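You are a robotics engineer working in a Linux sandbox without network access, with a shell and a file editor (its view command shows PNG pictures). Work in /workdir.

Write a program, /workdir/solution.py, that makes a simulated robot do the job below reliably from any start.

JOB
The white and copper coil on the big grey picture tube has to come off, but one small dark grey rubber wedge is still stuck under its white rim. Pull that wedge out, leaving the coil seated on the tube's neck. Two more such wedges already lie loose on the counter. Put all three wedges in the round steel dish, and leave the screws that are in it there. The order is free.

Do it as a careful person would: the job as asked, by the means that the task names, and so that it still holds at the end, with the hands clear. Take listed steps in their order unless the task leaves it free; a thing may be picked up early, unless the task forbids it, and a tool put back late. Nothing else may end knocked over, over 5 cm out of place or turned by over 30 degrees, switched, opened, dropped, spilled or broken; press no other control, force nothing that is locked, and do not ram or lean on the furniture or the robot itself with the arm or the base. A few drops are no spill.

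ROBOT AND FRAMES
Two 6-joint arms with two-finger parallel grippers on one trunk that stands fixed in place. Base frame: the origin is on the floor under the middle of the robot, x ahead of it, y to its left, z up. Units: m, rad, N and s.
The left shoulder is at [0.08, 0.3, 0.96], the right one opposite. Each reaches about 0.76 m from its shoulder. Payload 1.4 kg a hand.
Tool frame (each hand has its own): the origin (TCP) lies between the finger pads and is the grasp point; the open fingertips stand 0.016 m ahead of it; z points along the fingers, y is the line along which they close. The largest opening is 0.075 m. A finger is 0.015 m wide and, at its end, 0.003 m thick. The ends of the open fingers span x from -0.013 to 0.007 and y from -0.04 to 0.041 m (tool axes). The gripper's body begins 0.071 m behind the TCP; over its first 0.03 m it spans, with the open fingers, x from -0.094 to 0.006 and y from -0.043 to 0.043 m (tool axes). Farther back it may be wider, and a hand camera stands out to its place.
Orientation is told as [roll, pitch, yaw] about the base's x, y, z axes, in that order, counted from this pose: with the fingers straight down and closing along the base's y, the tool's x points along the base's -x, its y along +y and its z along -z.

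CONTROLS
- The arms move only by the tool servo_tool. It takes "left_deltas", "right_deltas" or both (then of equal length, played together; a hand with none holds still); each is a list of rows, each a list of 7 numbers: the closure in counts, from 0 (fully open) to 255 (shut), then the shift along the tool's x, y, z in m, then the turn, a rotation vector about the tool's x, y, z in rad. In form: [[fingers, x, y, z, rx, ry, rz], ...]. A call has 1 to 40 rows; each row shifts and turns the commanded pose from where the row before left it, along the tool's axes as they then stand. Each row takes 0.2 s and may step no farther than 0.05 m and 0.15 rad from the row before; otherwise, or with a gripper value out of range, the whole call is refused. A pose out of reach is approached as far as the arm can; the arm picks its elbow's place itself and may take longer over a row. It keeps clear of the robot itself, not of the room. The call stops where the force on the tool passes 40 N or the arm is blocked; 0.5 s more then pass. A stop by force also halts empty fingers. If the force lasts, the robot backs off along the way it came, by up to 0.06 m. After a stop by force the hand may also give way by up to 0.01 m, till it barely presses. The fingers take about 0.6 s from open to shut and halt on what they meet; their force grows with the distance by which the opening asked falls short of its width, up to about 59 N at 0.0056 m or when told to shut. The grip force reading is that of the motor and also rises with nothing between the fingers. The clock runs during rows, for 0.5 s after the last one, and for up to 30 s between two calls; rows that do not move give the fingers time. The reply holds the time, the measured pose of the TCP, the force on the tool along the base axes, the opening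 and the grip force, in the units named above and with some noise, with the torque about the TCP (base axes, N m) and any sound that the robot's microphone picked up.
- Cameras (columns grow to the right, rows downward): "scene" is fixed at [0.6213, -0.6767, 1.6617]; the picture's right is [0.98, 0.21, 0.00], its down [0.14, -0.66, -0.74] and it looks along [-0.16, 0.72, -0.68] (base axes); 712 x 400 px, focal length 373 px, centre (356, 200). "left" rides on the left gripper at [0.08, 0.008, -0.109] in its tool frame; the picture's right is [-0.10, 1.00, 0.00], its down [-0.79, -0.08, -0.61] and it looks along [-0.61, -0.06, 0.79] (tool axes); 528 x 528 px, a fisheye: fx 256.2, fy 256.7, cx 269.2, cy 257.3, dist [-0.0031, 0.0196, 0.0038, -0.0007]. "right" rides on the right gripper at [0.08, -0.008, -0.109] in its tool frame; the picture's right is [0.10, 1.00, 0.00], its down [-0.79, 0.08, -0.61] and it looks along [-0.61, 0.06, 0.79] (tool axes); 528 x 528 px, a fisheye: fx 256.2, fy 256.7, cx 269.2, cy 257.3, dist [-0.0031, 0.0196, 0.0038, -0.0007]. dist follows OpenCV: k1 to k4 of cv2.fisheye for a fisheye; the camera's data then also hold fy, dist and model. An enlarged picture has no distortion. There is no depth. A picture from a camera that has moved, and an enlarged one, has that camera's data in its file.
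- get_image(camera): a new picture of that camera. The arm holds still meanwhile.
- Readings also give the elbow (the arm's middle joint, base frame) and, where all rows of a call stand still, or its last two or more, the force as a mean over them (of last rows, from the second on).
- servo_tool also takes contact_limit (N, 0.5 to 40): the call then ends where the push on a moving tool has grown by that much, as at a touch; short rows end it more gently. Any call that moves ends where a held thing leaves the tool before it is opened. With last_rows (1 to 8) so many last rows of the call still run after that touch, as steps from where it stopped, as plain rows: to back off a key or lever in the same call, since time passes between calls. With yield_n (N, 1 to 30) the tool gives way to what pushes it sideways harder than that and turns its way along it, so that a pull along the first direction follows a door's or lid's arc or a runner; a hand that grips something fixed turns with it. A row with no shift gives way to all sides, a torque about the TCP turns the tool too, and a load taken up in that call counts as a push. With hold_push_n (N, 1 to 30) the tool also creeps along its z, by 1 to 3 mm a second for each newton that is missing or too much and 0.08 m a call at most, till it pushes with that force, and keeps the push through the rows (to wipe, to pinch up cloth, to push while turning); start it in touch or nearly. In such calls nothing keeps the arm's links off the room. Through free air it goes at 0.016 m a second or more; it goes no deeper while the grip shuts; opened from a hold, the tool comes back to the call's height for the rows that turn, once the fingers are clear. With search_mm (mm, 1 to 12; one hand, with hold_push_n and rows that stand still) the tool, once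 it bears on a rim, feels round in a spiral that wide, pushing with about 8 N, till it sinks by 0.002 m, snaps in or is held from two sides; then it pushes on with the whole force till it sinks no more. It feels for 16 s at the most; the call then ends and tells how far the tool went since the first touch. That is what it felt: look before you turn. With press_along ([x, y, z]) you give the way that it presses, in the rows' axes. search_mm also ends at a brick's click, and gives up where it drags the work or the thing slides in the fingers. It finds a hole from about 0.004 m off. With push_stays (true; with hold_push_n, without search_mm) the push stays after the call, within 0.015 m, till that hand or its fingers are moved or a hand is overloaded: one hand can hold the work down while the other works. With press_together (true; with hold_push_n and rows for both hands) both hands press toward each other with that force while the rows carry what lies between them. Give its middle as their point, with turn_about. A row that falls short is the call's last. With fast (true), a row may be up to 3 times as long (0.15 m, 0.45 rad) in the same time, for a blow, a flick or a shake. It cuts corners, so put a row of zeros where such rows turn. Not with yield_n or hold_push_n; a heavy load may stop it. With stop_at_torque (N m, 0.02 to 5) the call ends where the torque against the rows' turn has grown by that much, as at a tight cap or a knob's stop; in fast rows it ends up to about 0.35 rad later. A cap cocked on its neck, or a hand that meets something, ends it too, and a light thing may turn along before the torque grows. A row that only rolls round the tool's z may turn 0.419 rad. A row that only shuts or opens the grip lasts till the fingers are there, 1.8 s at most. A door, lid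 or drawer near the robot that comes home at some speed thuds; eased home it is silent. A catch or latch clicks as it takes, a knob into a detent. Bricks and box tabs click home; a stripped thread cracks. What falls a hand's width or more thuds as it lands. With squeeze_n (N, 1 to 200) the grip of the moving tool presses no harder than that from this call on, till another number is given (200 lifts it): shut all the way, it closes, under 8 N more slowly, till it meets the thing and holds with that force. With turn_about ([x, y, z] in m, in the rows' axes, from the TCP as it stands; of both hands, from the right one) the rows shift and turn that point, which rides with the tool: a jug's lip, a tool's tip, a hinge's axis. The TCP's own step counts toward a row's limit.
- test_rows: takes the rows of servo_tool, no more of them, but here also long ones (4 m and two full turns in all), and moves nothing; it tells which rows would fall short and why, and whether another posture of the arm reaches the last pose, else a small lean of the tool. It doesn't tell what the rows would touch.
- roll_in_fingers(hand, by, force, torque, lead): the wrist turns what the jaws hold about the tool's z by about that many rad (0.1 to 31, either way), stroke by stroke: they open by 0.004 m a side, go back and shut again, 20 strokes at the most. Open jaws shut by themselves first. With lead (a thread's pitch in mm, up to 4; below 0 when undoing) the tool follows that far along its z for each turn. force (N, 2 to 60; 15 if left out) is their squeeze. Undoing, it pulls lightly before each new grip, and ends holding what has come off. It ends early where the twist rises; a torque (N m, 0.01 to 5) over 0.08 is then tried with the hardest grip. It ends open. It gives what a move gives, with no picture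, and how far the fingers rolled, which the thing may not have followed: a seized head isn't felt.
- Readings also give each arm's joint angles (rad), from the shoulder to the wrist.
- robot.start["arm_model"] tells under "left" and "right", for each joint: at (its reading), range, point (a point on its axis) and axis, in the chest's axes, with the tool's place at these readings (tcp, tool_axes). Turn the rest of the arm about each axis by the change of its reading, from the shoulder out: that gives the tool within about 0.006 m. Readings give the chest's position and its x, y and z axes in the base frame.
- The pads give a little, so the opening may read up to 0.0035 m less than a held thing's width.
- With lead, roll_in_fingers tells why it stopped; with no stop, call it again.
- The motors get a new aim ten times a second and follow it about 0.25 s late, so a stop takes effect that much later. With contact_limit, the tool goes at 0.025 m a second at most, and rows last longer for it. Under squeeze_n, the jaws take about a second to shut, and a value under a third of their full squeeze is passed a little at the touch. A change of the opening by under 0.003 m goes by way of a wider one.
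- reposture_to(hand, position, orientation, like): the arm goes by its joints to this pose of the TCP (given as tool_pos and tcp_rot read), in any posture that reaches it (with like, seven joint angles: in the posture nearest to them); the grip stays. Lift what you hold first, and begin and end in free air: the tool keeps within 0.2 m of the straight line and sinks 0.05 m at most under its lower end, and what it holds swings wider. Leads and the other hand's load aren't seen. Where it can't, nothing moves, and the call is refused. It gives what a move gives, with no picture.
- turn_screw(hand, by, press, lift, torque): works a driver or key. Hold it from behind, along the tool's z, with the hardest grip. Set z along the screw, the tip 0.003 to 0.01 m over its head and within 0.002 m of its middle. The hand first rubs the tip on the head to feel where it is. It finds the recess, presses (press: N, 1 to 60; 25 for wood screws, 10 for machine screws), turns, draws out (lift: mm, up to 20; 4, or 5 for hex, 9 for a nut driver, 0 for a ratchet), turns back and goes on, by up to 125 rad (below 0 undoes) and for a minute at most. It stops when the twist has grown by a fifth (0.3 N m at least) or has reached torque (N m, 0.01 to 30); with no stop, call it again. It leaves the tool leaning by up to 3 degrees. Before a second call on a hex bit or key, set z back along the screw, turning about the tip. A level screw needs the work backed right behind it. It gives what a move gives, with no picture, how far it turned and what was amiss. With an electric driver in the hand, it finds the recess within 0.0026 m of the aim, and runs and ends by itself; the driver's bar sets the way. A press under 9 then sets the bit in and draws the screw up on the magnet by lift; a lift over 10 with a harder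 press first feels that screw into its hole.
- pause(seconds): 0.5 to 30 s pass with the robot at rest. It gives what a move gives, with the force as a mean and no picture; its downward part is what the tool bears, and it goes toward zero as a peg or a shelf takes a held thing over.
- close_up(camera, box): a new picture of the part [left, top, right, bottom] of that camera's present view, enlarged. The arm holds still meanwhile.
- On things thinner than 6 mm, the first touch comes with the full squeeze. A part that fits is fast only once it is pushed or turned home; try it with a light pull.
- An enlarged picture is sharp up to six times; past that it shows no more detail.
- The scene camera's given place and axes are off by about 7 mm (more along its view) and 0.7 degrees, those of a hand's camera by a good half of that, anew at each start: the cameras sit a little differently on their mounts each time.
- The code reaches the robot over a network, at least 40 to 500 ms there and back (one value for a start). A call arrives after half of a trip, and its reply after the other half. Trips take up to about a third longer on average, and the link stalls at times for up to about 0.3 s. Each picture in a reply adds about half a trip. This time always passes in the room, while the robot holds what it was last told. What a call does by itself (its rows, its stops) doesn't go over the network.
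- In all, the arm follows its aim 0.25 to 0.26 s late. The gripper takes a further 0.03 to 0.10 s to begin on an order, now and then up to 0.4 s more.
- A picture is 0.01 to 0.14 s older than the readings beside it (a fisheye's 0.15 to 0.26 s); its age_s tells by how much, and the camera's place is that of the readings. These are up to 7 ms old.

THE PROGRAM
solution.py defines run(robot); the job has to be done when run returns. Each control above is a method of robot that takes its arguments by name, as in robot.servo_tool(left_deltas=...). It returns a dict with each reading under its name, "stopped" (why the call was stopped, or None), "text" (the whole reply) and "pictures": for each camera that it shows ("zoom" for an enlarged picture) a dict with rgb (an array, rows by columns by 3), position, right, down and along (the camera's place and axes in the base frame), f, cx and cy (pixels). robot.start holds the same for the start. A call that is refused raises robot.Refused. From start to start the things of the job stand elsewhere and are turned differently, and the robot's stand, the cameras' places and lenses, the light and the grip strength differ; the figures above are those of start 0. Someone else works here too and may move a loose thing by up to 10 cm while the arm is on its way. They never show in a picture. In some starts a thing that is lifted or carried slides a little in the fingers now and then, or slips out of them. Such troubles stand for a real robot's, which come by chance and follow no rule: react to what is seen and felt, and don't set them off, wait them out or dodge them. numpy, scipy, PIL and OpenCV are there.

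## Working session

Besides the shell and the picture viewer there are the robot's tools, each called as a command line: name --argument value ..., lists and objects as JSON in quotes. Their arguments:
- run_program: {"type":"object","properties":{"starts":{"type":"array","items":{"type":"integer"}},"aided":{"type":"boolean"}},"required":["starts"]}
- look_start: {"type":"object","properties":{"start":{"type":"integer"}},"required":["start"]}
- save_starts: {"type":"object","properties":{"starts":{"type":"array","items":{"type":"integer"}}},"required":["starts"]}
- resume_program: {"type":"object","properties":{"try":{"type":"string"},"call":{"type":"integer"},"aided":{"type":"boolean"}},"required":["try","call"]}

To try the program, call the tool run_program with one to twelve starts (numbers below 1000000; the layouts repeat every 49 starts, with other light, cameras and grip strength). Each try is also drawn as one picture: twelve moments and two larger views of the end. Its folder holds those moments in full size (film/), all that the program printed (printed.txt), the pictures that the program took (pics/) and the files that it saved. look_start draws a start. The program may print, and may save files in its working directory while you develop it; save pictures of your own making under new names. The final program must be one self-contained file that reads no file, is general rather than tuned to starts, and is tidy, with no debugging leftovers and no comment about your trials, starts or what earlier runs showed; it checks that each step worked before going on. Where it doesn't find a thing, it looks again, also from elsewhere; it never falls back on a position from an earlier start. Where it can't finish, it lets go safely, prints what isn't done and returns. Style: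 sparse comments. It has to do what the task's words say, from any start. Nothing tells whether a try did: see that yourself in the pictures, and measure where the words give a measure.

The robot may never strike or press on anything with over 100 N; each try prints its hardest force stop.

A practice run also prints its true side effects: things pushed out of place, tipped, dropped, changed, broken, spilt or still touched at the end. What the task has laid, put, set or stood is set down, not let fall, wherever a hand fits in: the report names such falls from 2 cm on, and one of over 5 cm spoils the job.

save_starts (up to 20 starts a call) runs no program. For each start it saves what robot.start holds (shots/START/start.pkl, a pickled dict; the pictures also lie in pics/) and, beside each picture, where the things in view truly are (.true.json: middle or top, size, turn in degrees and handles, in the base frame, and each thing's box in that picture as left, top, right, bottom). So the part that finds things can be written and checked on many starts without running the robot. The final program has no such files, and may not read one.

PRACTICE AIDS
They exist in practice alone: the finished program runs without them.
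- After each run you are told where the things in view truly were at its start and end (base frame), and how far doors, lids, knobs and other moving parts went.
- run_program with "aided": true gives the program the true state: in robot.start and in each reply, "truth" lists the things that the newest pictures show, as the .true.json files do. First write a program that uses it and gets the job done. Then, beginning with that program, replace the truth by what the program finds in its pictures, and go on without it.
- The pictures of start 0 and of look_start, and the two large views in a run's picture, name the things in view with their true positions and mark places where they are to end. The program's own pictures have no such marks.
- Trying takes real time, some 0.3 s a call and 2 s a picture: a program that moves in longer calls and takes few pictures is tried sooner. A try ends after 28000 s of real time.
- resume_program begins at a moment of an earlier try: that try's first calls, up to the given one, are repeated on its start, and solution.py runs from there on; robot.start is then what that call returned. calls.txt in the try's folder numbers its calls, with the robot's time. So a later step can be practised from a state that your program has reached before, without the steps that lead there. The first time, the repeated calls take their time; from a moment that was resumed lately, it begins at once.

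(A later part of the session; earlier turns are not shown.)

run_program --starts '[194,195,218,152,148,192,111,112,113,114,115,117]'

```text
start 194: the program ran to its end; ended at 275 s after 133 calls; force stops 0; side effects: none; picture: runs/031_start194/film.png
truly, at the start (base frame, m): rubber wedge middle [0.701, 0.219, 1.05], turned -167.0 degrees; steel parts dish middle [0.57, -0.06, 0.921], turned -90.0 degrees; rubber wedge middle [0.683, -0.224, 0.907], turned -143.0 degrees; rubber wedge middle [0.738, -0.288, 0.906], turned 125.0 degrees; enamel mug middle [0.57, -0.455, 0.94], turned -180.0 degrees; tube screw middle [0.57, -0.086, 0.925], turned -90.0 degrees; tube screw middle [0.547, -0.047, 0.925], turned -10.0 degrees; tube screw middle [0.593, -0.047, 0.925], turned -50.0 degrees; water bottle middle [0.69, -0.455, 1.006], turned -90.0 degrees; stove kettle middle [0.595, -0.605, 1.012], turned 180.0 degrees; kettle lid middle [0.578, -0.605, 1.037], turned 180.0 degrees; lid middle [0.69, -0.455, 1.11], turned -90.0 degrees; picture tube middle [0.816, 0.25, 1.066], turned -60.0 degrees; deflection yoke middle [0.79, 0.24, 1.11], turned -60.0 degrees
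truly, at the end (base frame, m): rubber wedge middle [0.548, -0.088, 0.921], turned 99.0 degrees; steel parts dish middle [0.57, -0.061, 0.921], turned -87.0 degrees; rubber wedge middle [0.611, -0.073, 0.921], turned -135.0 degrees; rubber wedge middle [0.57, -0.02, 0.92], turned -177.0 degrees; lid middle [0.69, -0.455, 1.11], turned -90.0 degrees; tube screw middle [0.572, -0.087, 0.925], turned -87.0 degrees; tube screw middle [0.547, -0.049, 0.925], turned -7.0 degrees; enamel mug middle [0.57, -0.455, 0.94], turned -180.0 degrees; tube screw middle [0.592, -0.047, 0.925], turned -47.0 degrees; deflection yoke middle [0.79, 0.24, 1.11], turned -60.0 degrees; water bottle middle [0.69, -0.455, 1.006], turned -90.0 degrees; kettle lid middle [0.578, -0.605, 1.037], turned 180.0 degrees
truly, parts that move: yoke clamp screw turns from 0 (shut) to 1080 (open) degrees: 0 at the start, 0 to 0 on the way, 0 at the end
All three wedges are in the dish.

start 195: the program ran to its end; ended at 226 s after 113 calls; force stops 0; side effects: none; picture: runs/031_start195/film.png
truly, at the start (base frame, m): rubber wedge middle [0.601, 0.269, 1.05], turned -167.0 degrees; steel parts dish middle [0.47, -0.01, 0.921], turned -90.0 degrees; rubber wedge middle [0.544, -0.123, 0.907], turned 123.0 degrees; rubber wedge middle [0.595, -0.208, 0.906], turned -57.0 degrees; enamel mug middle [0.47, -0.405, 0.94], turned -180.0 degrees; tube screw middle [0.47, -0.036, 0.925], turned -90.0 degrees; water bottle middle [0.59, -0.405, 1.006], turned -90.0 degrees; stove kettle middle [0.495, -0.555, 1.012], turned 180.0 degrees; tube screw middle [0.447, 0.003, 0.925], turned -10.0 degrees; kettle lid middle [0.478, -0.555, 1.037], turned 180.0 degrees; tube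 screw middle [0.493, 0.003, 0.925], turned -50.0 degrees; lid middle [0.59, -0.405, 1.11], turned -90.0 degrees; picture tube middle [0.716, 0.3, 1.066], turned -60.0 degrees; deflection yoke middle [0.69, 0.29, 1.11], turned -60.0 degrees; degaussing lead middle [0.729, 0.351, 1.006]
truly, at the end (base frame, m): rubber wedge middle [0.442, -0.033, 0.921], turned 117.0 degrees; steel parts dish middle [0.471, -0.009, 0.921], turned -90.0 degrees; rubber wedge middle [0.477, 0.035, 0.921], turned -169.0 degrees; rubber wedge middle [0.509, -0.032, 0.92], turned 61.0 degrees; lid middle [0.59, -0.405, 1.11], turned -90.0 degrees; enamel mug middle [0.47, -0.405, 0.94], turned -180.0 degrees; deflection yoke middle [0.69, 0.29, 1.11], turned -60.0 degrees; water bottle middle [0.59, -0.405, 1.006], turned -90.0 degrees; kettle lid middle [0.478, -0.555, 1.037], turned 180.0 degrees; tube screw middle [0.448, 0.003, 0.925], turned -9.0 degrees; tube screw middle [0.471, -0.036, 0.925], turned -89.0 degrees; tube screw middle [0.493, 0.004, 0.925], turned -50.0 degrees; stove kettle middle [0.495, -0.555, 1.012], turned 180.0 degrees; picture tube middle [0.716, 0.3, 1.066], turned -60.0 degrees; degaussing lead middle [0.729, 0.351, 1.006]
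truly, parts that move: yoke clamp screw turns from 0 (shut) to 1080 (open) degrees: 0 at the start, 0 to 0 on the way, 0 at the end
All three wedges are in the dish.

start 218: the program ran to its end; ended at 277 s after 134 calls; force stops 0; side effects: none; picture: runs/031_start218/film.png
truly, at the start (base frame, m): rubber wedge middle [0.701, 0.169, 1.05], turned -167.0 degrees; steel parts dish middle [0.57, -0.11, 0.921], turned -90.0 degrees; rubber wedge middle [0.735, -0.268, 0.907], turned -86.0 degrees; rubber wedge middle [0.578, -0.226, 0.906], turned -114.0 degrees; tube screw middle [0.57, -0.136, 0.925], turned -90.0 degrees; tube screw middle [0.547, -0.097, 0.925], turned -10.0 degrees; enamel mug middle [0.57, -0.505, 0.94], turned -180.0 degrees; tube screw middle [0.593, -0.097, 0.925], turned -50.0 degrees; water bottle middle [0.69, -0.505, 1.006], turned -90.0 degrees; stove kettle middle [0.595, -0.655, 1.012], turned 180.0 degrees; picture tube middle [0.816, 0.2, 1.066], turned -60.0 degrees; kettle lid middle [0.578, -0.655, 1.037], turned 180.0 degrees; lid middle [0.69, -0.505, 1.11], turned -90.0 degrees
truly, at the end (base frame, m): rubber wedge middle [0.567, -0.072, 0.921], turned 135.0 degrees; steel parts dish middle [0.57, -0.11, 0.921], turned -90.0 degrees; rubber wedge middle [0.607, -0.129, 0.921], turned -122.0 degrees; rubber wedge middle [0.538, -0.125, 0.92], turned 165.0 degrees; tube screw middle [0.57, -0.136, 0.925], turned -90.0 degrees; tube screw middle [0.548, -0.096, 0.925], turned -10.0 degrees; tube screw middle [0.593, -0.097, 0.925], turned -50.0 degrees; lid middle [0.69, -0.505, 1.11], turned -90.0 degrees; enamel mug middle [0.57, -0.505, 0.94], turned -180.0 degrees; deflection yoke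 middle [0.79, 0.19, 1.11], turned -60.0 degrees
truly, parts that move: yoke clamp screw turns from 0 (shut) to 1080 (open) degrees: 0 at the start, 0 to 0 on the way, 0 at the end
All three wedges are in the dish.

start 152: the program ran to its end; ended at 268 s after 131 calls; force stops 0; side effects: none; picture: runs/031_start152/film.png
truly, at the start (base frame, m): rubber wedge middle [0.701, 0.269, 1.05], turned -167.0 degrees; steel parts dish middle [0.57, -0.01, 0.921], turned -90.0 degrees; rubber wedge middle [0.729, -0.192, 0.907], turned -53.0 degrees; rubber wedge middle [0.662, -0.252, 0.906], turned -84.0 degrees; enamel mug middle [0.57, -0.405, 0.94], turned -180.0 degrees; tube screw middle [0.57, -0.036, 0.925], turned -90.0 degrees; water bottle middle [0.69, -0.405, 1.006], turned -90.0 degrees; tube screw middle [0.547, 0.003, 0.925], turned -10.0 degrees; stove kettle middle [0.595, -0.555, 1.012], turned 180.0 degrees; kettle lid middle [0.578, -0.555, 1.037], turned 180.0 degrees; tube screw middle [0.593, 0.003, 0.925], turned -50.0 degrees; lid middle [0.69, -0.405, 1.11], turned -90.0 degrees; picture tube middle [0.816, 0.3, 1.066], turned -60.0 degrees; deflection yoke middle [0.79, 0.29, 1.11], turned -60.0 degrees
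truly, at the end (base frame, m): rubber wedge middle [0.585, 0.03, 0.921], turned 176.0 degrees; steel parts dish middle [0.57, -0.01, 0.921], turned -90.0 degrees; rubber wedge middle [0.545, -0.04, 0.921], turned -56.0 degrees; rubber wedge middle [0.609, -0.028, 0.92], turned -117.0 degrees; lid middle [0.69, -0.405, 1.11], turned -90.0 degrees; enamel mug middle [0.57, -0.405, 0.94], turned -180.0 degrees; tube screw middle [0.57, -0.036, 0.925], turned -90.0 degrees; kettle lid middle [0.578, -0.555, 1.037], turned 180.0 degrees; water bottle middle [0.69, -0.405, 1.006], turned -90.0 degrees; yoke clamp screw middle [0.795, 0.265, 1.159], turned to -0.0 degrees (shut 0.0, open 1080.0); tube screw middle [0.548, 0.003, 0.925], turned -10.0 degrees; deflection yoke middle [0.79, 0.29, 1.11], turned -60.0 degrees; tube screw middle [0.593, 0.003, 0.925], turned -50.0 degrees
truly, parts that move: yoke clamp screw turns from 0 (shut) to 1080 (open) degrees: 0 at the start, 0 to 0 on the way, -0 at the end
All three wedges are in the dish.

start 148: the program ran to its end; ended at 299 s after 126 calls; force stops 0; side effects: none; picture: runs/031_start148/film.png
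truly, at the start (base frame, m): rubber wedge middle [0.651, 0.269, 1.05], turned -167.0 degrees; steel parts dish middle [0.52, -0.01, 0.921], turned -90.0 degrees; rubber wedge middle [0.691, -0.055, 0.907], turned -40.0 degrees; rubber wedge middle [0.659, -0.118, 0.906], turned -109.0 degrees; enamel mug middle [0.52, -0.405, 0.94], turned -180.0 degrees; tube screw middle [0.52, -0.036, 0.925], turned -90.0 degrees; tube screw middle [0.497, 0.003, 0.925], turned -10.0 degrees; stove kettle middle [0.545, -0.555, 1.012], turned 180.0 degrees; water bottle middle [0.64, -0.405, 1.006], turned -90.0 degrees; kettle lid middle [0.528, -0.555, 1.037], turned 180.0 degrees; tube screw middle [0.543, 0.003, 0.925], turned -50.0 degrees; picture tube middle [0.766, 0.3, 1.066], turned -60.0 degrees
truly, at the end (base frame, m): rubber wedge middle [0.491, -0.04, 0.921], turned 119.0 degrees; steel parts dish middle [0.52, -0.01, 0.921], turned -90.0 degrees; rubber wedge middle [0.561, -0.029, 0.921], turned -119.0 degrees; rubber wedge middle [0.524, 0.034, 0.92], turned -175.0 degrees; lid middle [0.64, -0.405, 1.11], turned -90.0 degrees; enamel mug middle [0.52, -0.405, 0.94], turned -180.0 degrees; water bottle middle [0.64, -0.405, 1.006], turned -90.0 degrees; deflection yoke middle [0.74, 0.29, 1.11], turned -60.0 degrees; kettle lid middle [0.528, -0.555, 1.037], turned 180.0 degrees; tube screw middle [0.52, -0.036, 0.925], turned -90.0 degrees; tube screw middle [0.497, 0.003, 0.925], turned -10.0 degrees; tube screw middle [0.543, 0.003, 0.925], turned -50.0 degrees; stove kettle middle [0.545, -0.555, 1.012], turned 180.0 degrees; picture tube middle [0.766, 0.3, 1.066], turned -60.0 degrees
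truly, parts that move: yoke clamp screw turns from 0 (shut) to 1080 (open) degrees: 0 at the start, 0 to 0 on the way, -0 at the end
All three wedges are in the dish.

start 192: the program ran to its end; ended at 270 s after 115 calls; force stops 0; side effects: none; picture: runs/031_start192/film.png
truly, at the start (base frame, m): rubber wedge middle [0.651, 0.169, 1.05], turned -167.0 degrees; steel parts dish middle [0.52, -0.11, 0.921], turned -90.0 degrees; rubber wedge middle [0.639, -0.165, 0.907], turned -8.0 degrees; rubber wedge middle [0.6, -0.388, 0.906], turned -91.0 degrees; tube screw middle [0.52, -0.136, 0.925], turned -90.0 degrees; tube screw middle [0.497, -0.097, 0.925], turned -10.0 degrees; enamel mug middle [0.52, -0.505, 0.94], turned -180.0 degrees; tube screw middle [0.543, -0.097, 0.925], turned -50.0 degrees; water bottle middle [0.64, -0.505, 1.006], turned -90.0 degrees; stove kettle middle [0.545, -0.655, 1.012], turned 180.0 degrees; kettle lid middle [0.528, -0.655, 1.037], turned 180.0 degrees
truly, at the end (base frame, m): rubber wedge middle [0.495, -0.134, 0.921], turned 88.0 degrees; steel parts dish middle [0.52, -0.11, 0.921], turned -90.0 degrees; rubber wedge middle [0.555, -0.132, 0.921], turned 58.0 degrees; rubber wedge middle [0.514, -0.07, 0.92], turned -5.0 degrees; tube screw middle [0.52, -0.136, 0.925], turned -90.0 degrees; tube screw middle [0.497, -0.097, 0.925], turned -10.0 degrees; tube screw middle [0.542, -0.097, 0.925], turned -50.0 degrees; lid middle [0.64, -0.505, 1.11], turned -90.0 degrees; deflection yoke middle [0.74, 0.19, 1.11], turned -60.0 degrees; enamel mug middle [0.52, -0.505, 0.94], turned -180.0 degrees; water bottle middle [0.64, -0.505, 1.006], turned -90.0 degrees
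truly, parts that move: yoke clamp screw turns from 0 (shut) to 1080 (open) degrees: 0 at the start, 0 to 0 on the way, 0 at the end
All three wedges are in the dish.

start 111: the program ran to its end; ended at 282 s after 113 calls; force stops 0; side effects: none; picture: runs/031_start111/film.png
truly, at the start (base frame, m): rubber wedge middle [0.651, 0.219, 1.05], turned -167.0 degrees; steel parts dish middle [0.52, -0.06, 0.921], turned -90.0 degrees; rubber wedge middle [0.629, -0.146, 0.907], turned -162.0 degrees; rubber wedge middle [0.48, -0.203, 0.906], turned 143.0 degrees; enamel mug middle [0.52, -0.455, 0.94], turned -180.0 degrees; tube screw middle [0.52, -0.086, 0.925], turned -90.0 degrees; tube screw middle [0.497, -0.047, 0.925], turned -10.0 degrees; tube screw middle [0.543, -0.047, 0.925], turned -50.0 degrees; water bottle middle [0.64, -0.455, 1.006], turned -90.0 degrees; stove kettle middle [0.545, -0.605, 1.012], turned 180.0 degrees; kettle lid middle [0.528, -0.605, 1.037], turned 180.0 degrees; lid middle [0.64, -0.455, 1.11], turned -90.0 degrees; picture tube middle [0.766, 0.25, 1.066], turned -60.0 degrees
truly, at the end (base frame, m): rubber wedge middle [0.493, -0.089, 0.921], turned 121.0 degrees; steel parts dish middle [0.52, -0.06, 0.921], turned -90.0 degrees; rubber wedge middle [0.527, -0.02, 0.921], turned -175.0 degrees; rubber wedge middle [0.558, -0.075, 0.92], turned -129.0 degrees; lid middle [0.64, -0.455, 1.11], turned -90.0 degrees; tube screw middle [0.52, -0.086, 0.925], turned -90.0 degrees; yoke clamp screw middle [0.745, 0.215, 1.159], turned to -0.0 degrees (shut 0.0, open 1080.0); tube screw middle [0.498, -0.047, 0.925], turned -10.0 degrees; deflection yoke middle [0.74, 0.24, 1.11], turned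 -60.0 degrees; enamel mug middle [0.52, -0.455, 0.94], turned -180.0 degrees; tube screw middle [0.543, -0.047, 0.925], turned -50.0 degrees; water bottle middle [0.64, -0.455, 1.006], turned -90.0 degrees; kettle lid middle [0.528, -0.605, 1.037], turned 180.0 degrees; picture tube middle [0.766, 0.25, 1.066], turned -60.0 degrees
truly, parts that move: yoke clamp screw turns from 0 (shut) to 1080 (open) degrees: 0 at the start, 0 to 0 on the way, -0 at the end
All three wedges are in the dish.

start 112: the program ran to its end; ended at 225 s after 113 calls; force stops 0; side effects: none; picture: runs/031_start112/film.png
truly, at the start (base frame, m): rubber wedge middle [0.651, 0.169, 1.05], turned -167.0 degrees; steel parts dish middle [0.52, -0.11, 0.921], turned -90.0 degrees; rubber wedge middle [0.554, -0.218, 0.907], turned -174.0 degrees; rubber wedge middle [0.682, -0.256, 0.906], turned 170.0 degrees; tube screw middle [0.52, -0.136, 0.925], turned -90.0 degrees; tube screw middle [0.497, -0.097, 0.925], turned -10.0 degrees; enamel mug middle [0.52, -0.505, 0.94], turned -180.0 degrees; tube screw middle [0.543, -0.097, 0.925], turned -50.0 degrees; water bottle middle [0.64, -0.505, 1.006], turned -90.0 degrees; stove kettle middle [0.545, -0.655, 1.012], turned 180.0 degrees
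truly, at the end (base frame, m): rubber wedge middle [0.495, -0.131, 0.921], turned 96.0 degrees; steel parts dish middle [0.52, -0.11, 0.921], turned -90.0 degrees; rubber wedge middle [0.561, -0.128, 0.921], turned -129.0 degrees; rubber wedge middle [0.523, -0.072, 0.92], turned -176.0 degrees; tube screw middle [0.52, -0.136, 0.925], turned -90.0 degrees; tube screw middle [0.498, -0.097, 0.925], turned -10.0 degrees; tube screw middle [0.543, -0.097, 0.925], turned -50.0 degrees; lid middle [0.64, -0.505, 1.11], turned -90.0 degrees; yoke clamp screw middle [0.745, 0.165, 1.159], turned to -0.0 degrees (shut 0.0, open 1080.0); deflection yoke middle [0.74, 0.19, 1.11], turned -60.0 degrees; enamel mug middle [0.52, -0.505, 0.94], turned -180.0 degrees; water bottle middle [0.64, -0.505, 1.006], turned -90.0 degrees
truly, parts that move: yoke clamp screw turns from 0 (shut) to 1080 (open) degrees: 0 at the start, 0 to 0 on the way, -0 at the end
All three wedges are in the dish.

start 113: the program ran to its end; ended at 242 s after 115 calls; force stops 0; side effects: none; picture: runs/031_start113/film.png
truly, at the start (base frame, m): rubber wedge middle [0.601, 0.269, 1.05], turned -167.0 degrees; steel parts dish middle [0.47, -0.01, 0.921], turned -90.0 degrees; rubber wedge middle [0.641, -0.068, 0.907], turned -165.0 degrees; rubber wedge middle [0.526, -0.197, 0.906], turned -104.0 degrees; enamel mug middle [0.47, -0.405, 0.94], turned -180.0 degrees; tube screw middle [0.47, -0.036, 0.925], turned -90.0 degrees; water bottle middle [0.59, -0.405, 1.006], turned -90.0 degrees; stove kettle middle [0.495, -0.555, 1.012], turned 180.0 degrees; tube screw middle [0.447, 0.003, 0.925], turned -10.0 degrees; kettle lid middle [0.478, -0.555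, 1.037], turned 180.0 degrees; tube screw middle [0.493, 0.003, 0.925], turned -50.0 degrees; lid middle [0.59, -0.405, 1.11], turned -90.0 degrees; picture tube middle [0.716, 0.3, 1.066], turned -60.0 degrees; deflection yoke middle [0.69, 0.29, 1.11], turned -60.0 degrees; degaussing lead middle [0.729, 0.351, 1.006]
truly, at the end (base frame, m): rubber wedge middle [0.438, -0.035, 0.921], turned 108.0 degrees; steel parts dish middle [0.472, -0.011, 0.921], turned -90.0 degrees; rubber wedge middle [0.476, 0.029, 0.921], turned -176.0 degrees; rubber wedge middle [0.511, -0.032, 0.92], turned -128.0 degrees; lid middle [0.59, -0.405, 1.11], turned -90.0 degrees; yoke clamp screw middle [0.695, 0.265, 1.159], turned to 0.0 degrees (shut 0.0, open 1080.0); deflection yoke middle [0.69, 0.29, 1.11], turned -60.0 degrees; enamel mug middle [0.47, -0.405, 0.94], turned -180.0 degrees; water bottle middle [0.59, -0.405, 1.006], turned -90.0 degrees; kettle lid middle [0.478, -0.555, 1.037], turned 180.0 degrees; tube screw middle [0.471, -0.037, 0.925], turned -90.0 degrees; tube screw middle [0.449, 0.003, 0.925], turned -10.0 degrees; picture tube middle [0.716, 0.3, 1.066], turned -60.0 degrees; stove kettle middle [0.495, -0.555, 1.012], turned 180.0 degrees; tube screw middle [0.494, 0.002, 0.925], turned -51.0 degrees; degaussing lead middle [0.729, 0.351, 1.006]
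truly, parts that move: yoke clamp screw turns from 0 (shut) to 1080 (open) degrees: 0 at the start, 0 to 0 on the way, 0 at the end
All three wedges are in the dish.

start 114: the program ran to its end; ended at 321 s after 121 calls; force stops 0; side effects: none; picture: runs/031_start114/film.png
truly, at the start (base frame, m): rubber wedge middle [0.651, 0.269, 1.05], turned -167.0 degrees; steel parts dish middle [0.52, -0.01, 0.921], turned -90.0 degrees; rubber wedge middle [0.638, -0.05, 0.907], turned 8.0 degrees; rubber wedge middle [0.652, -0.13, 0.906], turned 170.0 degrees; enamel mug middle [0.52, -0.405, 0.94], turned -180.0 degrees; tube screw middle [0.52, -0.036, 0.925], turned -90.0 degrees; tube screw middle [0.497, 0.003, 0.925], turned -10.0 degrees; stove kettle middle [0.545, -0.555, 1.012], turned 180.0 degrees; water bottle middle [0.64, -0.405, 1.006], turned -90.0 degrees; kettle lid middle [0.528, -0.555, 1.037], turned 180.0 degrees; tube screw middle [0.543, 0.003, 0.925], turned -50.0 degrees; lid middle [0.64, -0.405, 1.11], turned -90.0 degrees; picture tube middle [0.766, 0.3, 1.066], turned -60.0 degrees
truly, at the end (base frame, m): rubber wedge middle [0.494, -0.041, 0.921], turned 118.0 degrees; steel parts dish middle [0.521, -0.01, 0.921], turned -90.0 degrees; rubber wedge middle [0.519, 0.031, 0.921], turned 2.0 degrees; rubber wedge middle [0.562, -0.029, 0.92], turned -130.0 degrees; lid middle [0.64, -0.405, 1.11], turned -90.0 degrees; enamel mug middle [0.52, -0.405, 0.94], turned -180.0 degrees; water bottle middle [0.64, -0.405, 1.006], turned -90.0 degrees; deflection yoke middle [0.74, 0.29, 1.11], turned -60.0 degrees; kettle lid middle [0.528, -0.555, 1.037], turned 180.0 degrees; tube screw middle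 [0.521, -0.036, 0.925], turned -90.0 degrees; tube screw middle [0.498, 0.003, 0.925], turned -10.0 degrees; stove kettle middle [0.545, -0.555, 1.012], turned 180.0 degrees; tube screw middle [0.543, 0.003, 0.925], turned -50.0 degrees; picture tube middle [0.766, 0.3, 1.066], turned -60.0 degrees
truly, parts that move: yoke clamp screw turns from 0 (shut) to 1080 (open) degrees: 0 at the start, 0 to 0 on the way, 0 at the end
All three wedges are in the dish.

start 115: the program ran to its end; ended at 228 s after 114 calls; force stops 0; side effects: none; picture: runs/031_start115/film.png
truly, at the start (base frame, m): rubber wedge middle [0.601, 0.269, 1.05], turned -167.0 degrees; steel parts dish middle [0.47, -0.01, 0.921], turned -90.0 degrees; rubber wedge middle [0.634, -0.118, 0.907], turned -134.0 degrees; rubber wedge middle [0.561, -0.3, 0.906], turned 42.0 degrees; enamel mug middle [0.47, -0.405, 0.94], turned -180.0 degrees; tube screw middle [0.47, -0.036, 0.925], turned -90.0 degrees; water bottle middle [0.59, -0.405, 1.006], turned -90.0 degrees; stove kettle middle [0.495, -0.555, 1.012], turned 180.0 degrees; tube screw middle [0.447, 0.003, 0.925], turned -10.0 degrees; kettle lid middle [0.478, -0.555, 1.037], turned 180.0 degrees; tube screw middle [0.493, 0.003, 0.925], turned -50.0 degrees; lid middle [0.59, -0.405, 1.11], turned -90.0 degrees; picture tube middle [0.716, 0.3, 1.066], turned -60.0 degrees; deflection yoke middle [0.69, 0.29, 1.11], turned -60.0 degrees; degaussing lead middle [0.729, 0.351, 1.006]
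truly, at the end (base frame, m): rubber wedge middle [0.477, 0.029, 0.921], turned -177.0 degrees; steel parts dish middle [0.47, -0.01, 0.921], turned -90.0 degrees; rubber wedge middle [0.435, -0.029, 0.921], turned -64.0 degrees; rubber wedge middle [0.505, -0.032, 0.92], turned 61.0 degrees; lid middle [0.59, -0.405, 1.11], turned -90.0 degrees; deflection yoke middle [0.69, 0.29, 1.11], turned -60.0 degrees; enamel mug middle [0.47, -0.405, 0.94], turned -180.0 degrees; water bottle middle [0.59, -0.405, 1.006], turned -90.0 degrees; tube screw middle [0.47, -0.036, 0.925], turned -90.0 degrees; kettle lid middle [0.478, -0.555, 1.037], turned 180.0 degrees; tube screw middle [0.448, 0.003, 0.925], turned -10.0 degrees; tube screw middle [0.493, 0.003, 0.925], turned -50.0 degrees; picture tube middle [0.716, 0.3, 1.066], turned -60.0 degrees; stove kettle middle [0.495, -0.555, 1.012], turned 180.0 degrees; degaussing lead middle [0.729, 0.351, 1.006]
truly, parts that move: yoke clamp screw turns from 0 (shut) to 1080 (open) degrees: 0 at the start, 0 to 0 on the way, 0 at the end
All three wedges are in the dish.

start 117: the program ran to its end; ended at 246 s after 113 calls; force stops 0; side effects: none; picture: runs/031_start117/film.png
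truly, at the start (base frame, m): rubber wedge middle [0.651, 0.169, 1.05], turned -167.0 degrees; steel parts dish middle [0.52, -0.11, 0.921], turned -90.0 degrees; rubber wedge middle [0.597, -0.294, 0.907], turned -33.0 degrees; rubber wedge middle [0.521, -0.351, 0.906], turned 40.0 degrees; tube screw middle [0.52, -0.136, 0.925], turned -90.0 degrees; tube screw middle [0.497, -0.097, 0.925], turned -10.0 degrees; enamel mug middle [0.52, -0.505, 0.94], turned -180.0 degrees; tube screw middle [0.543, -0.097, 0.925], turned -50.0 degrees; water bottle middle [0.64, -0.505, 1.006], turned -90.0 degrees; stove kettle middle [0.545, -0.655, 1.012], turned 180.0 degrees; kettle lid middle [0.528, -0.655, 1.037], turned 180.0 degrees
truly, at the end (base frame, m): rubber wedge middle [0.493, -0.138, 0.921], turned 99.0 degrees; steel parts dish middle [0.52, -0.11, 0.921], turned -90.0 degrees; rubber wedge middle [0.523, -0.067, 0.921], turned 4.0 degrees; rubber wedge middle [0.559, -0.132, 0.92], turned 61.0 degrees; tube screw middle [0.52, -0.136, 0.925], turned -90.0 degrees; tube screw middle [0.498, -0.097, 0.925], turned -10.0 degrees; tube screw middle [0.543, -0.097, 0.925], turned -50.0 degrees; lid middle [0.64, -0.505, 1.11], turned -90.0 degrees; deflection yoke middle [0.74, 0.19, 1.11], turned -60.0 degrees; enamel mug middle [0.52, -0.505, 0.94], turned -180.0 degrees; water bottle middle [0.64, -0.505, 1.006], turned -90.0 degrees
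truly, parts that move: yoke clamp screw turns from 0 (shut) to 1080 (open) degrees: 0 at the start, 0 to 0 on the way, 0 at the end
All three wedges are in the dish.
```

run_program --starts '[60,63,66,70,76,83,4021,17358,90412,233777,518264,871903]'

```text
start 60: the program ran to its end; ended at 251 s after 111 calls; force stops 0; side effects: none; picture: runs/032_start60/film.png
truly, at the start (base frame, m): rubber wedge middle [0.651, 0.219, 1.05], turned -167.0 degrees; steel parts dish middle [0.52, -0.06, 0.921], turned -90.0 degrees; rubber wedge middle [0.627, -0.158, 0.907], turned -95.0 degrees; rubber wedge middle [0.578, -0.282, 0.906], turned -139.0 degrees; enamel mug middle [0.52, -0.455, 0.94], turned -180.0 degrees; tube screw middle [0.52, -0.086, 0.925], turned -90.0 degrees; tube screw middle [0.497, -0.047, 0.925], turned -10.0 degrees; tube screw middle [0.543, -0.047, 0.925], turned -50.0 degrees; water bottle middle [0.64, -0.455, 1.006], turned -90.0 degrees; stove kettle middle [0.545, -0.605, 1.012], turned 180.0 degrees; kettle lid middle [0.528, -0.605, 1.037], turned 180.0 degrees; lid middle [0.64, -0.455, 1.11], turned -90.0 degrees; picture tube middle [0.766, 0.25, 1.066], turned -60.0 degrees
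truly, at the end (base frame, m): rubber wedge middle [0.491, -0.087, 0.921], turned 100.0 degrees; steel parts dish middle [0.52, -0.06, 0.921], turned -90.0 degrees; rubber wedge middle [0.528, -0.019, 0.921], turned -174.0 degrees; rubber wedge middle [0.561, -0.073, 0.92], turned -125.0 degrees; lid middle [0.64, -0.455, 1.11], turned -90.0 degrees; tube screw middle [0.52, -0.086, 0.925], turned -90.0 degrees; tube screw middle [0.498, -0.047, 0.925], turned -10.0 degrees; deflection yoke middle [0.74, 0.24, 1.11], turned -60.0 degrees; enamel mug middle [0.52, -0.455, 0.94], turned -180.0 degrees; tube screw middle [0.543, -0.047, 0.925], turned -50.0 degrees; water bottle middle [0.64, -0.455, 1.006], turned -90.0 degrees; kettle lid middle [0.528, -0.605, 1.037], turned 180.0 degrees; picture tube middle [0.766, 0.25, 1.066], turned -60.0 degrees
truly, parts that move: yoke clamp screw turns from 0 (shut) to 1080 (open) degrees: 0 at the start, 0 to 0 on the way, 0 at the end
All three wedges are in the dish.

start 63: the program ran to its end; ended at 317 s after 154 calls; force stops 0; side effects: none; picture: runs/032_start63/film.png
truly, at the start (base frame, m): rubber wedge middle [0.651, 0.169, 1.05], turned -167.0 degrees; steel parts dish middle [0.52, -0.11, 0.921], turned -90.0 degrees; rubber wedge middle [0.554, -0.218, 0.907], turned -174.0 degrees; rubber wedge middle [0.682, -0.256, 0.906], turned 170.0 degrees; tube screw middle [0.52, -0.136, 0.925], turned -90.0 degrees; tube screw middle [0.497, -0.097, 0.925], turned -10.0 degrees; enamel mug middle [0.52, -0.505, 0.94], turned -180.0 degrees; tube screw middle [0.543, -0.097, 0.925], turned -50.0 degrees; water bottle middle [0.64, -0.505, 1.006], turned -90.0 degrees; stove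 kettle middle [0.545, -0.655, 1.012], turned 180.0 degrees
truly, at the end (base frame, m): rubber wedge middle [0.53, -0.07, 0.921], turned -162.0 degrees; steel parts dish middle [0.52, -0.11, 0.921], turned -90.0 degrees; rubber wedge middle [0.559, -0.129, 0.921], turned -127.0 degrees; rubber wedge middle [0.485, -0.103, 0.92], turned -85.0 degrees; tube screw middle [0.52, -0.136, 0.925], turned -90.0 degrees; tube screw middle [0.503, -0.089, 0.925], turned -10.0 degrees; tube screw middle [0.543, -0.097, 0.925], turned -50.0 degrees; deflection yoke middle [0.74, 0.19, 1.11], turned -60.0 degrees; picture tube middle [0.766, 0.2, 1.066], turned -60.0 degrees; lid middle [0.64, -0.505, 1.11], turned -90.0 degrees; degaussing lead middle [0.779, 0.251, 1.006]; enamel mug middle [0.52, -0.505, 0.94], turned -180.0 degrees; water bottle middle [0.64, -0.505, 1.006], turned -90.0 degrees
truly, parts that move: yoke clamp screw turns from 0 (shut) to 1080 (open) degrees: 0 at the start, 0 to 0 on the way, 0 at the end
Setback: the wedge is no longer where it was seen.
All three wedges are in the dish.

start 66: the program ran to its end; ended at 279 s after 137 calls; force stops 0; side effects: none; picture: runs/032_start66/film.png
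truly, at the start (base frame, m): rubber wedge middle [0.601, 0.269, 1.05], turned -167.0 degrees; steel parts dish middle [0.47, -0.01, 0.921], turned -90.0 degrees; rubber wedge middle [0.634, -0.118, 0.907], turned -134.0 degrees; rubber wedge middle [0.561, -0.3, 0.906], turned 42.0 degrees; enamel mug middle [0.47, -0.405, 0.94], turned -180.0 degrees; tube screw middle [0.47, -0.036, 0.925], turned -90.0 degrees; water bottle middle [0.59, -0.405, 1.006], turned -90.0 degrees; stove kettle middle [0.495, -0.555, 1.012], turned 180.0 degrees; tube screw middle [0.447, 0.003, 0.925], turned -10.0 degrees; kettle lid middle [0.478, -0.555, 1.037], turned 180.0 degrees; tube screw middle [0.493, 0.003, 0.925], turned -50.0 degrees; lid middle [0.59, -0.405, 1.11], turned -90.0 degrees; picture tube middle [0.716, 0.3, 1.066], turned -60.0 degrees; deflection yoke middle [0.69, 0.29, 1.11], turned -60.0 degrees; degaussing lead middle [0.729, 0.351, 1.006]
truly, at the end (base frame, m): rubber wedge middle [0.474, 0.03, 0.921], turned -173.0 degrees; steel parts dish middle [0.47, -0.01, 0.921], turned -90.0 degrees; rubber wedge middle [0.508, -0.03, 0.921], turned -128.0 degrees; rubber wedge middle [0.443, -0.041, 0.92], turned 114.0 degrees; tube screw middle [0.47, -0.036, 0.925], turned -90.0 degrees; tube screw middle [0.448, 0.003, 0.925], turned -10.0 degrees; lid middle [0.59, -0.405, 1.11], turned -90.0 degrees; tube screw middle [0.492, 0.003, 0.925], turned -50.0 degrees; yoke clamp screw middle [0.695, 0.265, 1.159], turned to -0.0 degrees (shut 0.0, open 1080.0); deflection yoke middle [0.69, 0.29, 1.11], turned -60.0 degrees; enamel mug middle [0.47, -0.405, 0.94], turned -180.0 degrees; water bottle middle [0.59, -0.405, 1.006], turned -90.0 degrees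; picture tube middle [0.716, 0.3, 1.066], turned -60.0 degrees; kettle lid middle [0.478, -0.555, 1.037], turned 180.0 degrees; degaussing lead middle [0.729, 0.351, 1.006]; stove kettle middle [0.495, -0.555, 1.012], turned 180.0 degrees
truly, parts that move: yoke clamp screw turns from 0 (shut) to 1080 (open) degrees: 0 at the start, 0 to 0 on the way, -0 at the end
Setback: what the hand goes for is no longer where it was seen.
All three wedges are in the dish.

start 70: the program ran to its end; ended at 222 s after 110 calls; force stops 0; side effects: none; picture: runs/032_start70/film.png
truly, at the start (base frame, m): rubber wedge middle [0.651, 0.219, 1.05], turned -167.0 degrees; steel parts dish middle [0.52, -0.06, 0.921], turned -90.0 degrees; rubber wedge middle [0.643, -0.126, 0.907], turned 3.0 degrees; rubber wedge middle [0.541, -0.171, 0.906], turned -62.0 degrees; enamel mug middle [0.52, -0.455, 0.94], turned -180.0 degrees; tube screw middle [0.52, -0.086, 0.925], turned -90.0 degrees; tube screw middle [0.497, -0.047, 0.925], turned -10.0 degrees; tube screw middle [0.543, -0.047, 0.925], turned -50.0 degrees; water bottle middle [0.64, -0.455, 1.006], turned -90.0 degrees; stove kettle middle [0.545, -0.605, 1.012], turned 180.0 degrees; kettle lid middle [0.528, -0.605, 1.037], turned 180.0 degrees; lid middle [0.64, -0.455, 1.11], turned -90.0 degrees; picture tube middle [0.766, 0.25, 1.066], turned -60.0 degrees
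truly, at the end (base frame, m): rubber wedge middle [0.53, -0.019, 0.921], turned 179.0 degrees; steel parts dish middle [0.52, -0.06, 0.921], turned -90.0 degrees; rubber wedge middle [0.487, -0.081, 0.921], turned -36.0 degrees; rubber wedge middle [0.559, -0.079, 0.92], turned -124.0 degrees; lid middle [0.64, -0.455, 1.11], turned -90.0 degrees; tube screw middle [0.521, -0.086, 0.925], turned -90.0 degrees; tube screw middle [0.498, -0.047, 0.925], turned -10.0 degrees; enamel mug middle [0.52, -0.455, 0.94], turned -180.0 degrees; deflection yoke middle [0.74, 0.24, 1.11], turned -60.0 degrees; tube screw middle [0.543, -0.047, 0.925], turned -50.0 degrees; water bottle middle [0.64, -0.455, 1.006], turned -90.0 degrees; kettle lid middle [0.528, -0.605, 1.037], turned 180.0 degrees; picture tube middle [0.766, 0.25, 1.066], turned -60.0 degrees
truly, parts that move: yoke clamp screw turns from 0 (shut) to 1080 (open) degrees: 0 at the start, 0 to 0 on the way, 0 at the end
All three wedges are in the dish.

start 76: the program ran to its end; ended at 275 s after 116 calls; force stops 0; side effects: none; picture: runs/032_start76/film.png
truly, at the start (base frame, m): rubber wedge middle [0.651, 0.169, 1.05], turned -167.0 degrees; steel parts dish middle [0.52, -0.11, 0.921], turned -90.0 degrees; rubber wedge middle [0.6, -0.239, 0.907], turned 145.0 degrees; rubber wedge middle [0.581, -0.35, 0.906], turned -111.0 degrees; tube screw middle [0.52, -0.136, 0.925], turned -90.0 degrees; tube screw middle [0.497, -0.097, 0.925], turned -10.0 degrees; enamel mug middle [0.52, -0.505, 0.94], turned -180.0 degrees; tube screw middle [0.543, -0.097, 0.925], turned -50.0 degrees; water bottle middle [0.64, -0.505, 1.006], turned -90.0 degrees; stove kettle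 middle [0.545, -0.655, 1.012], turned 180.0 degrees; kettle lid middle [0.528, -0.655, 1.037], turned 180.0 degrees; lid middle [0.64, -0.505, 1.11], turned -90.0 degrees
truly, at the end (base frame, m): rubber wedge middle [0.493, -0.134, 0.921], turned 98.0 degrees; steel parts dish middle [0.52, -0.11, 0.921], turned -90.0 degrees; rubber wedge middle [0.56, -0.127, 0.921], turned -130.0 degrees; rubber wedge middle [0.516, -0.07, 0.92], turned 0.0 degrees; tube screw middle [0.52, -0.136, 0.925], turned -90.0 degrees; tube screw middle [0.497, -0.097, 0.925], turned -10.0 degrees; tube screw middle [0.542, -0.097, 0.925], turned -50.0 degrees; lid middle [0.64, -0.505, 1.11], turned -90.0 degrees; deflection yoke middle [0.74, 0.19, 1.11], turned -60.0 degrees; enamel mug middle [0.52, -0.505, 0.94], turned -180.0 degrees; water bottle middle [0.64, -0.505, 1.006], turned -90.0 degrees; picture tube middle [0.766, 0.2, 1.066], turned -60.0 degrees
truly, parts that move: yoke clamp screw turns from 0 (shut) to 1080 (open) degrees: 0 at the start, 0 to 0 on the way, 0 at the end
All three wedges are in the dish.

start 83: the program ran to its end; ended at 281 s after 140 calls; force stops 0; side effects: none; picture: runs/032_start83/film.png
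truly, at the start (base frame, m): rubber wedge middle [0.601, 0.219, 1.05], turned -167.0 degrees; steel parts dish middle [0.47, -0.06, 0.921], turned -90.0 degrees; rubber wedge middle [0.628, -0.219, 0.907], turned 105.0 degrees; rubber wedge middle [0.638, -0.326, 0.906], turned 6.0 degrees; enamel mug middle [0.47, -0.455, 0.94], turned -180.0 degrees; tube screw middle [0.47, -0.086, 0.925], turned -90.0 degrees; tube screw middle [0.447, -0.047, 0.925], turned -10.0 degrees; tube screw middle [0.493, -0.047, 0.925], turned -50.0 degrees; water bottle middle [0.59, -0.455, 1.006], turned -90.0 degrees; stove kettle middle [0.495, -0.605, 1.012], turned 180.0 degrees; kettle lid middle [0.478, -0.605, 1.037], turned 180.0 degrees; lid middle [0.59, -0.455, 1.11], turned -90.0 degrees; picture tube middle [0.716, 0.25, 1.066], turned -60.0 degrees; deflection yoke middle [0.69, 0.24, 1.11], turned -60.0 degrees; degaussing lead middle [0.729, 0.301, 1.006]
truly, at the end (base frame, m): rubber wedge middle [0.438, -0.087, 0.921], turned 113.0 degrees; steel parts dish middle [0.47, -0.06, 0.921], turned -90.0 degrees; rubber wedge middle [0.511, -0.075, 0.921], turned -124.0 degrees; rubber wedge middle [0.468, -0.018, 0.92], turned 2.0 degrees; tube screw middle [0.47, -0.086, 0.925], turned -90.0 degrees; tube screw middle [0.448, -0.047, 0.925], turned -10.0 degrees; tube screw middle [0.493, -0.047, 0.925], turned -50.0 degrees; deflection yoke middle [0.69, 0.24, 1.11], turned -60.0 degrees; lid middle [0.59, -0.455, 1.11], turned -90.0 degrees; picture tube middle [0.716, 0.25, 1.066], turned -60.0 degrees; enamel mug middle [0.47, -0.455, 0.94], turned -180.0 degrees; water bottle middle [0.59, -0.455, 1.006], turned -90.0 degrees; degaussing lead middle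 [0.729, 0.301, 1.006]
truly, parts that move: yoke clamp screw turns from 0 (shut) to 1080 (open) degrees: 0 at the start, 0 to 0 on the way, 0 at the end
Setback: what the hand goes for is no longer where it was seen.
All three wedges are in the dish.

start 4021: the program ran to its end; ended at 272 s after 111 calls; force stops 0; side effects: none; picture: runs/032_start4021/film.png
truly, at the start (base frame, m): rubber wedge middle [0.651, 0.269, 1.05], turned -167.0 degrees; steel parts dish middle [0.52, -0.01, 0.921], turned -90.0 degrees; rubber wedge middle [0.678, -0.093, 0.907], turned 61.0 degrees; rubber wedge middle [0.641, -0.149, 0.906], turned -1.0 degrees; enamel mug middle [0.52, -0.405, 0.94], turned -180.0 degrees; tube screw middle [0.52, -0.036, 0.925], turned -90.0 degrees; tube screw middle [0.497, 0.003, 0.925], turned -10.0 degrees; stove kettle middle [0.545, -0.555, 1.012], turned 180.0 degrees; water bottle middle [0.64, -0.405, 1.006], turned -90.0 degrees; kettle lid middle [0.528, -0.555, 1.037], turned 180.0 degrees; tube screw middle [0.543, 0.003, 0.925], turned -50.0 degrees; lid middle [0.64, -0.405, 1.11], turned -90.0 degrees; picture tube middle [0.766, 0.3, 1.066], turned -60.0 degrees
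truly, at the end (base frame, m): rubber wedge middle [0.531, 0.03, 0.921], turned -178.0 degrees; steel parts dish middle [0.52, -0.01, 0.921], turned -90.0 degrees; rubber wedge middle [0.555, -0.033, 0.921], turned 58.0 degrees; rubber wedge middle [0.485, -0.029, 0.92], turned -33.0 degrees; lid middle [0.64, -0.405, 1.11], turned -90.0 degrees; enamel mug middle [0.52, -0.405, 0.94], turned -180.0 degrees; water bottle middle [0.64, -0.405, 1.006], turned -90.0 degrees; deflection yoke middle [0.74, 0.29, 1.11], turned -60.0 degrees; kettle lid middle [0.528, -0.555, 1.037], turned 180.0 degrees; tube screw middle [0.52, -0.036, 0.925], turned -90.0 degrees; tube screw middle [0.498, 0.003, 0.925], turned -10.0 degrees; tube screw middle [0.543, 0.003, 0.925], turned -50.0 degrees; stove kettle middle [0.545, -0.555, 1.012], turned 180.0 degrees; picture tube middle [0.766, 0.3, 1.066], turned -60.0 degrees
truly, parts that move: yoke clamp screw turns from 0 (shut) to 1080 (open) degrees: 0 at the start, 0 to 0 on the way, -0 at the end
All three wedges are in the dish.

start 17358: the program ran to its end; ended at 266 s after 134 calls; force stops 0; side effects: none; picture: runs/032_start17358/film.png
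truly, at the start (base frame, m): rubber wedge middle [0.601, 0.169, 1.05], turned -167.0 degrees; steel parts dish middle [0.47, -0.11, 0.921], turned -90.0 degrees; rubber wedge middle [0.558, -0.241, 0.907], turned -92.0 degrees; rubber wedge middle [0.531, -0.378, 0.906], turned -22.0 degrees; tube screw middle [0.47, -0.136, 0.925], turned -90.0 degrees; tube screw middle [0.447, -0.097, 0.925], turned -10.0 degrees; enamel mug middle [0.47, -0.505, 0.94], turned -180.0 degrees; tube screw middle [0.493, -0.097, 0.925], turned -50.0 degrees; water bottle middle [0.59, -0.505, 1.006], turned -90.0 degrees; picture tube middle [0.716, 0.2, 1.066], turned -60.0 degrees; stove kettle middle [0.495, -0.655, 1.012], turned 180.0 degrees; lid middle [0.59, -0.505, 1.11], turned -90.0 degrees; kettle lid middle [0.478, -0.655, 1.037], turned 180.0 degrees; degaussing lead middle [0.729, 0.251, 1.006]
truly, at the end (base frame, m): rubber wedge middle [0.442, -0.142, 0.921], turned 125.0 degrees; steel parts dish middle [0.47, -0.11, 0.921], turned -90.0 degrees; rubber wedge middle [0.507, -0.128, 0.921], turned -123.0 degrees; rubber wedge middle [0.467, -0.068, 0.92], turned 1.0 degrees; tube screw middle [0.47, -0.136, 0.925], turned -90.0 degrees; tube screw middle [0.448, -0.097, 0.925], turned -10.0 degrees; tube screw middle [0.493, -0.097, 0.925], turned -50.0 degrees; yoke clamp screw middle [0.695, 0.165, 1.159], turned to 0.0 degrees (shut 0.0, open 1080.0); deflection yoke middle [0.69, 0.19, 1.11], turned -60.0 degrees; picture tube middle [0.716, 0.2, 1.066], turned -60.0 degrees; degaussing lead middle [0.729, 0.251, 1.006]; lid middle [0.59, -0.505, 1.11], turned -90.0 degrees; enamel mug middle [0.47, -0.505, 0.94], turned -180.0 degrees; water bottle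 middle [0.59, -0.505, 1.006], turned -90.0 degrees
truly, parts that move: yoke clamp screw turns from 0 (shut) to 1080 (open) degrees: 0 at the start, 0 to 0 on the way, 0 at the end
Setback: the wedge is no longer where it was seen.
All three wedges are in the dish.

start 90412: the program ran to its end; ended at 296 s after 140 calls; force stops 0; side effects: none; picture: runs/032_start90412/film.png
truly, at the start (base frame, m): rubber wedge middle [0.651, 0.219, 1.05], turned -167.0 degrees; steel parts dish middle [0.52, -0.06, 0.921], turned -90.0 degrees; rubber wedge middle [0.672, -0.131, 0.907], turned 90.0 degrees; rubber wedge middle [0.601, -0.208, 0.906], turned 119.0 degrees; enamel mug middle [0.52, -0.455, 0.94], turned -180.0 degrees; tube screw middle [0.52, -0.086, 0.925], turned -90.0 degrees; tube screw middle [0.497, -0.047, 0.925], turned -10.0 degrees; tube screw middle [0.543, -0.047, 0.925], turned -50.0 degrees; water bottle middle [0.64, -0.455, 1.006], turned -90.0 degrees; stove kettle middle [0.545, -0.605, 1.012], turned 180.0 degrees; kettle lid middle [0.528, -0.605, 1.037], turned 180.0 degrees; lid middle [0.64, -0.455, 1.11], turned -90.0 degrees; picture tube middle [0.766, 0.25, 1.066], turned -60.0 degrees
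truly, at the end (base frame, m): rubber wedge middle [0.495, -0.091, 0.921], turned 124.0 degrees; steel parts dish middle [0.52, -0.06, 0.921], turned -90.0 degrees; rubber wedge middle [0.524, -0.017, 0.921], turned 9.0 degrees; rubber wedge middle [0.558, -0.077, 0.92], turned 63.0 degrees; lid middle [0.64, -0.455, 1.11], turned -90.0 degrees; enamel mug middle [0.52, -0.455, 0.94], turned -180.0 degrees; kettle lid middle [0.528, -0.605, 1.037], turned 180.0 degrees; water bottle middle [0.64, -0.455, 1.006], turned -90.0 degrees; stove kettle middle [0.545, -0.605, 1.012], turned 180.0 degrees; deflection yoke middle [0.74, 0.24, 1.11], turned -60.0 degrees; tube screw middle [0.52, -0.086, 0.925], turned -90.0 degrees; tube screw middle [0.498, -0.047, 0.925], turned -10.0 degrees; tube screw middle [0.543, -0.047, 0.925], turned -50.0 degrees
truly, parts that move: yoke clamp screw turns from 0 (shut) to 1080 (open) degrees: 0 at the start, 0 to 0 on the way, 0 at the end
Setback: what the hand goes for is no longer where it was seen.
Setback: the wedge is no longer where it was seen.
All three wedges are in the dish.

start 233777: the program ran to its end; ended at 369 s after 164 calls; force stops 0; side effects: none; picture: runs/032_start233777/film.png
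truly, at the start (base frame, m): rubber wedge middle [0.701, 0.219, 1.05], turned -167.0 degrees; steel parts dish middle [0.57, -0.06, 0.921], turned -90.0 degrees; rubber wedge middle [0.683, -0.224, 0.907], turned -143.0 degrees; rubber wedge middle [0.738, -0.288, 0.906], turned 125.0 degrees; enamel mug middle [0.57, -0.455, 0.94], turned -180.0 degrees; tube screw middle [0.57, -0.086, 0.925], turned -90.0 degrees; tube screw middle [0.547, -0.047, 0.925], turned -10.0 degrees; tube screw middle [0.593, -0.047, 0.925], turned -50.0 degrees; water bottle middle [0.69, -0.455, 1.006], turned -90.0 degrees; stove kettle middle [0.595, -0.605, 1.012], turned 180.0 degrees; kettle lid middle [0.578, -0.605, 1.037], turned 180.0 degrees; lid middle [0.69, -0.455, 1.11], turned -90.0 degrees; picture tube middle [0.816, 0.25, 1.066], turned -60.0 degrees; deflection yoke middle [0.79, 0.24, 1.11], turned -60.0 degrees; degaussing lead middle [0.829, 0.301, 1.006]
truly, at the end (base frame, m): rubber wedge middle [0.544, -0.085, 0.921], turned 94.0 degrees; steel parts dish middle [0.57, -0.06, 0.921], turned -90.0 degrees; rubber wedge middle [0.613, -0.072, 0.921], turned -125.0 degrees; rubber wedge middle [0.573, -0.02, 0.92], turned -172.0 degrees; tube screw middle [0.57, -0.086, 0.925], turned -90.0 degrees; tube screw middle [0.547, -0.047, 0.925], turned -10.0 degrees; tube screw middle [0.592, -0.047, 0.925], turned -50.0 degrees; deflection yoke middle [0.79, 0.24, 1.11], turned -60.0 degrees; lid middle [0.69, -0.455, 1.11], turned -90.0 degrees; enamel mug middle [0.57, -0.455, 0.94], turned -180.0 degrees; water bottle middle [0.69, -0.455, 1.006], turned -90.0 degrees; picture tube middle [0.816, 0.25, 1.066], turned -60.0 degrees
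truly, parts that move: yoke clamp screw turns from 0 (shut) to 1080 (open) degrees: 0 at the start, 0 to 0 on the way, 0 at the end
Setback: what the hand goes for is no longer where it was seen.
All three wedges are in the dish.

start 518264: the program ran to its end; ended at 235 s after 117 calls; force stops 0; side effects: none; picture: runs/032_start518264/film.png
truly, at the start (base frame, m): rubber wedge middle [0.651, 0.169, 1.05], turned -167.0 degrees; steel parts dish middle [0.52, -0.11, 0.921], turned -90.0 degrees; rubber wedge middle [0.591, -0.233, 0.907], turned 92.0 degrees; rubber wedge middle [0.522, -0.288, 0.906], turned 59.0 degrees; tube screw middle [0.52, -0.136, 0.925], turned -90.0 degrees; tube screw middle [0.497, -0.097, 0.925], turned -10.0 degrees; enamel mug middle [0.52, -0.505, 0.94], turned -180.0 degrees; tube screw middle [0.543, -0.097, 0.925], turned -50.0 degrees; water bottle middle [0.64, -0.505, 1.006], turned -90.0 degrees; stove kettle middle [0.545, -0.655, 1.012], turned 180.0 degrees; kettle lid middle [0.528, -0.655, 1.037], turned 180.0 degrees
truly, at the end (base frame, m): rubber wedge middle [0.492, -0.141, 0.921], turned 101.0 degrees; steel parts dish middle [0.52, -0.11, 0.921], turned -90.0 degrees; rubber wedge middle [0.556, -0.131, 0.921], turned 69.0 degrees; rubber wedge middle [0.521, -0.07, 0.92], turned -1.0 degrees; tube screw middle [0.521, -0.136, 0.925], turned -90.0 degrees; tube screw middle [0.498, -0.097, 0.925], turned -10.0 degrees; tube screw middle [0.542, -0.097, 0.925], turned -50.0 degrees; lid middle [0.64, -0.505, 1.11], turned -90.0 degrees; deflection yoke middle [0.74, 0.19, 1.11], turned -60.0 degrees; enamel mug middle [0.52, -0.505, 0.94], turned -180.0 degrees; water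 bottle middle [0.64, -0.505, 1.006], turned -90.0 degrees
truly, parts that move: yoke clamp screw turns from 0 (shut) to 1080 (open) degrees: 0 at the start, 0 to 0 on the way, 0 at the end
All three wedges are in the dish.

start 871903: the program ran to its end; ended at 247 s after 110 calls; force stops 0; side effects: none; picture: runs/032_start871903/film.png
truly, at the start (base frame, m): rubber wedge middle [0.651, 0.219, 1.05], turned -167.0 degrees; steel parts dish middle [0.52, -0.06, 0.921], turned -90.0 degrees; rubber wedge middle [0.641, -0.177, 0.907], turned -19.0 degrees; rubber wedge middle [0.682, -0.248, 0.906], turned 7.0 degrees; enamel mug middle [0.52, -0.455, 0.94], turned -180.0 degrees; tube screw middle [0.52, -0.086, 0.925], turned -90.0 degrees; tube screw middle [0.497, -0.047, 0.925], turned -10.0 degrees; tube screw middle [0.543, -0.047, 0.925], turned -50.0 degrees; water bottle middle [0.64, -0.455, 1.006], turned -90.0 degrees; stove kettle middle [0.545, -0.605, 1.012], turned 180.0 degrees; kettle lid middle [0.528, -0.605, 1.037], turned 180.0 degrees; lid middle [0.64, -0.455, 1.11], turned -90.0 degrees; picture tube middle [0.766, 0.25, 1.066], turned -60.0 degrees
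truly, at the end (base frame, m): rubber wedge middle [0.49, -0.086, 0.921], turned 100.0 degrees; steel parts dish middle [0.52, -0.06, 0.921], turned -90.0 degrees; rubber wedge middle [0.521, -0.018, 0.921], turned -1.0 degrees; rubber wedge middle [0.558, -0.08, 0.92], turned 52.0 degrees; lid middle [0.64, -0.455, 1.11], turned -90.0 degrees; tube screw middle [0.52, -0.086, 0.925], turned -90.0 degrees; tube screw middle [0.497, -0.047, 0.925], turned -10.0 degrees; enamel mug middle [0.52, -0.455, 0.94], turned -180.0 degrees; deflection yoke middle [0.74, 0.24, 1.11], turned -60.0 degrees; tube screw middle [0.542, -0.047, 0.925], turned -50.0 degrees; water bottle middle [0.64, -0.455, 1.006], turned -90.0 degrees; kettle lid middle [0.528, -0.605, 1.037], turned 180.0 degrees; picture tube middle [0.766, 0.25, 1.066], turned -60.0 degrees
truly, parts that move: yoke clamp screw turns from 0 (shut) to 1080 (open) degrees: 0 at the start, 0 to 0 on the way, 0 at the end
All three wedges are in the dish.
```

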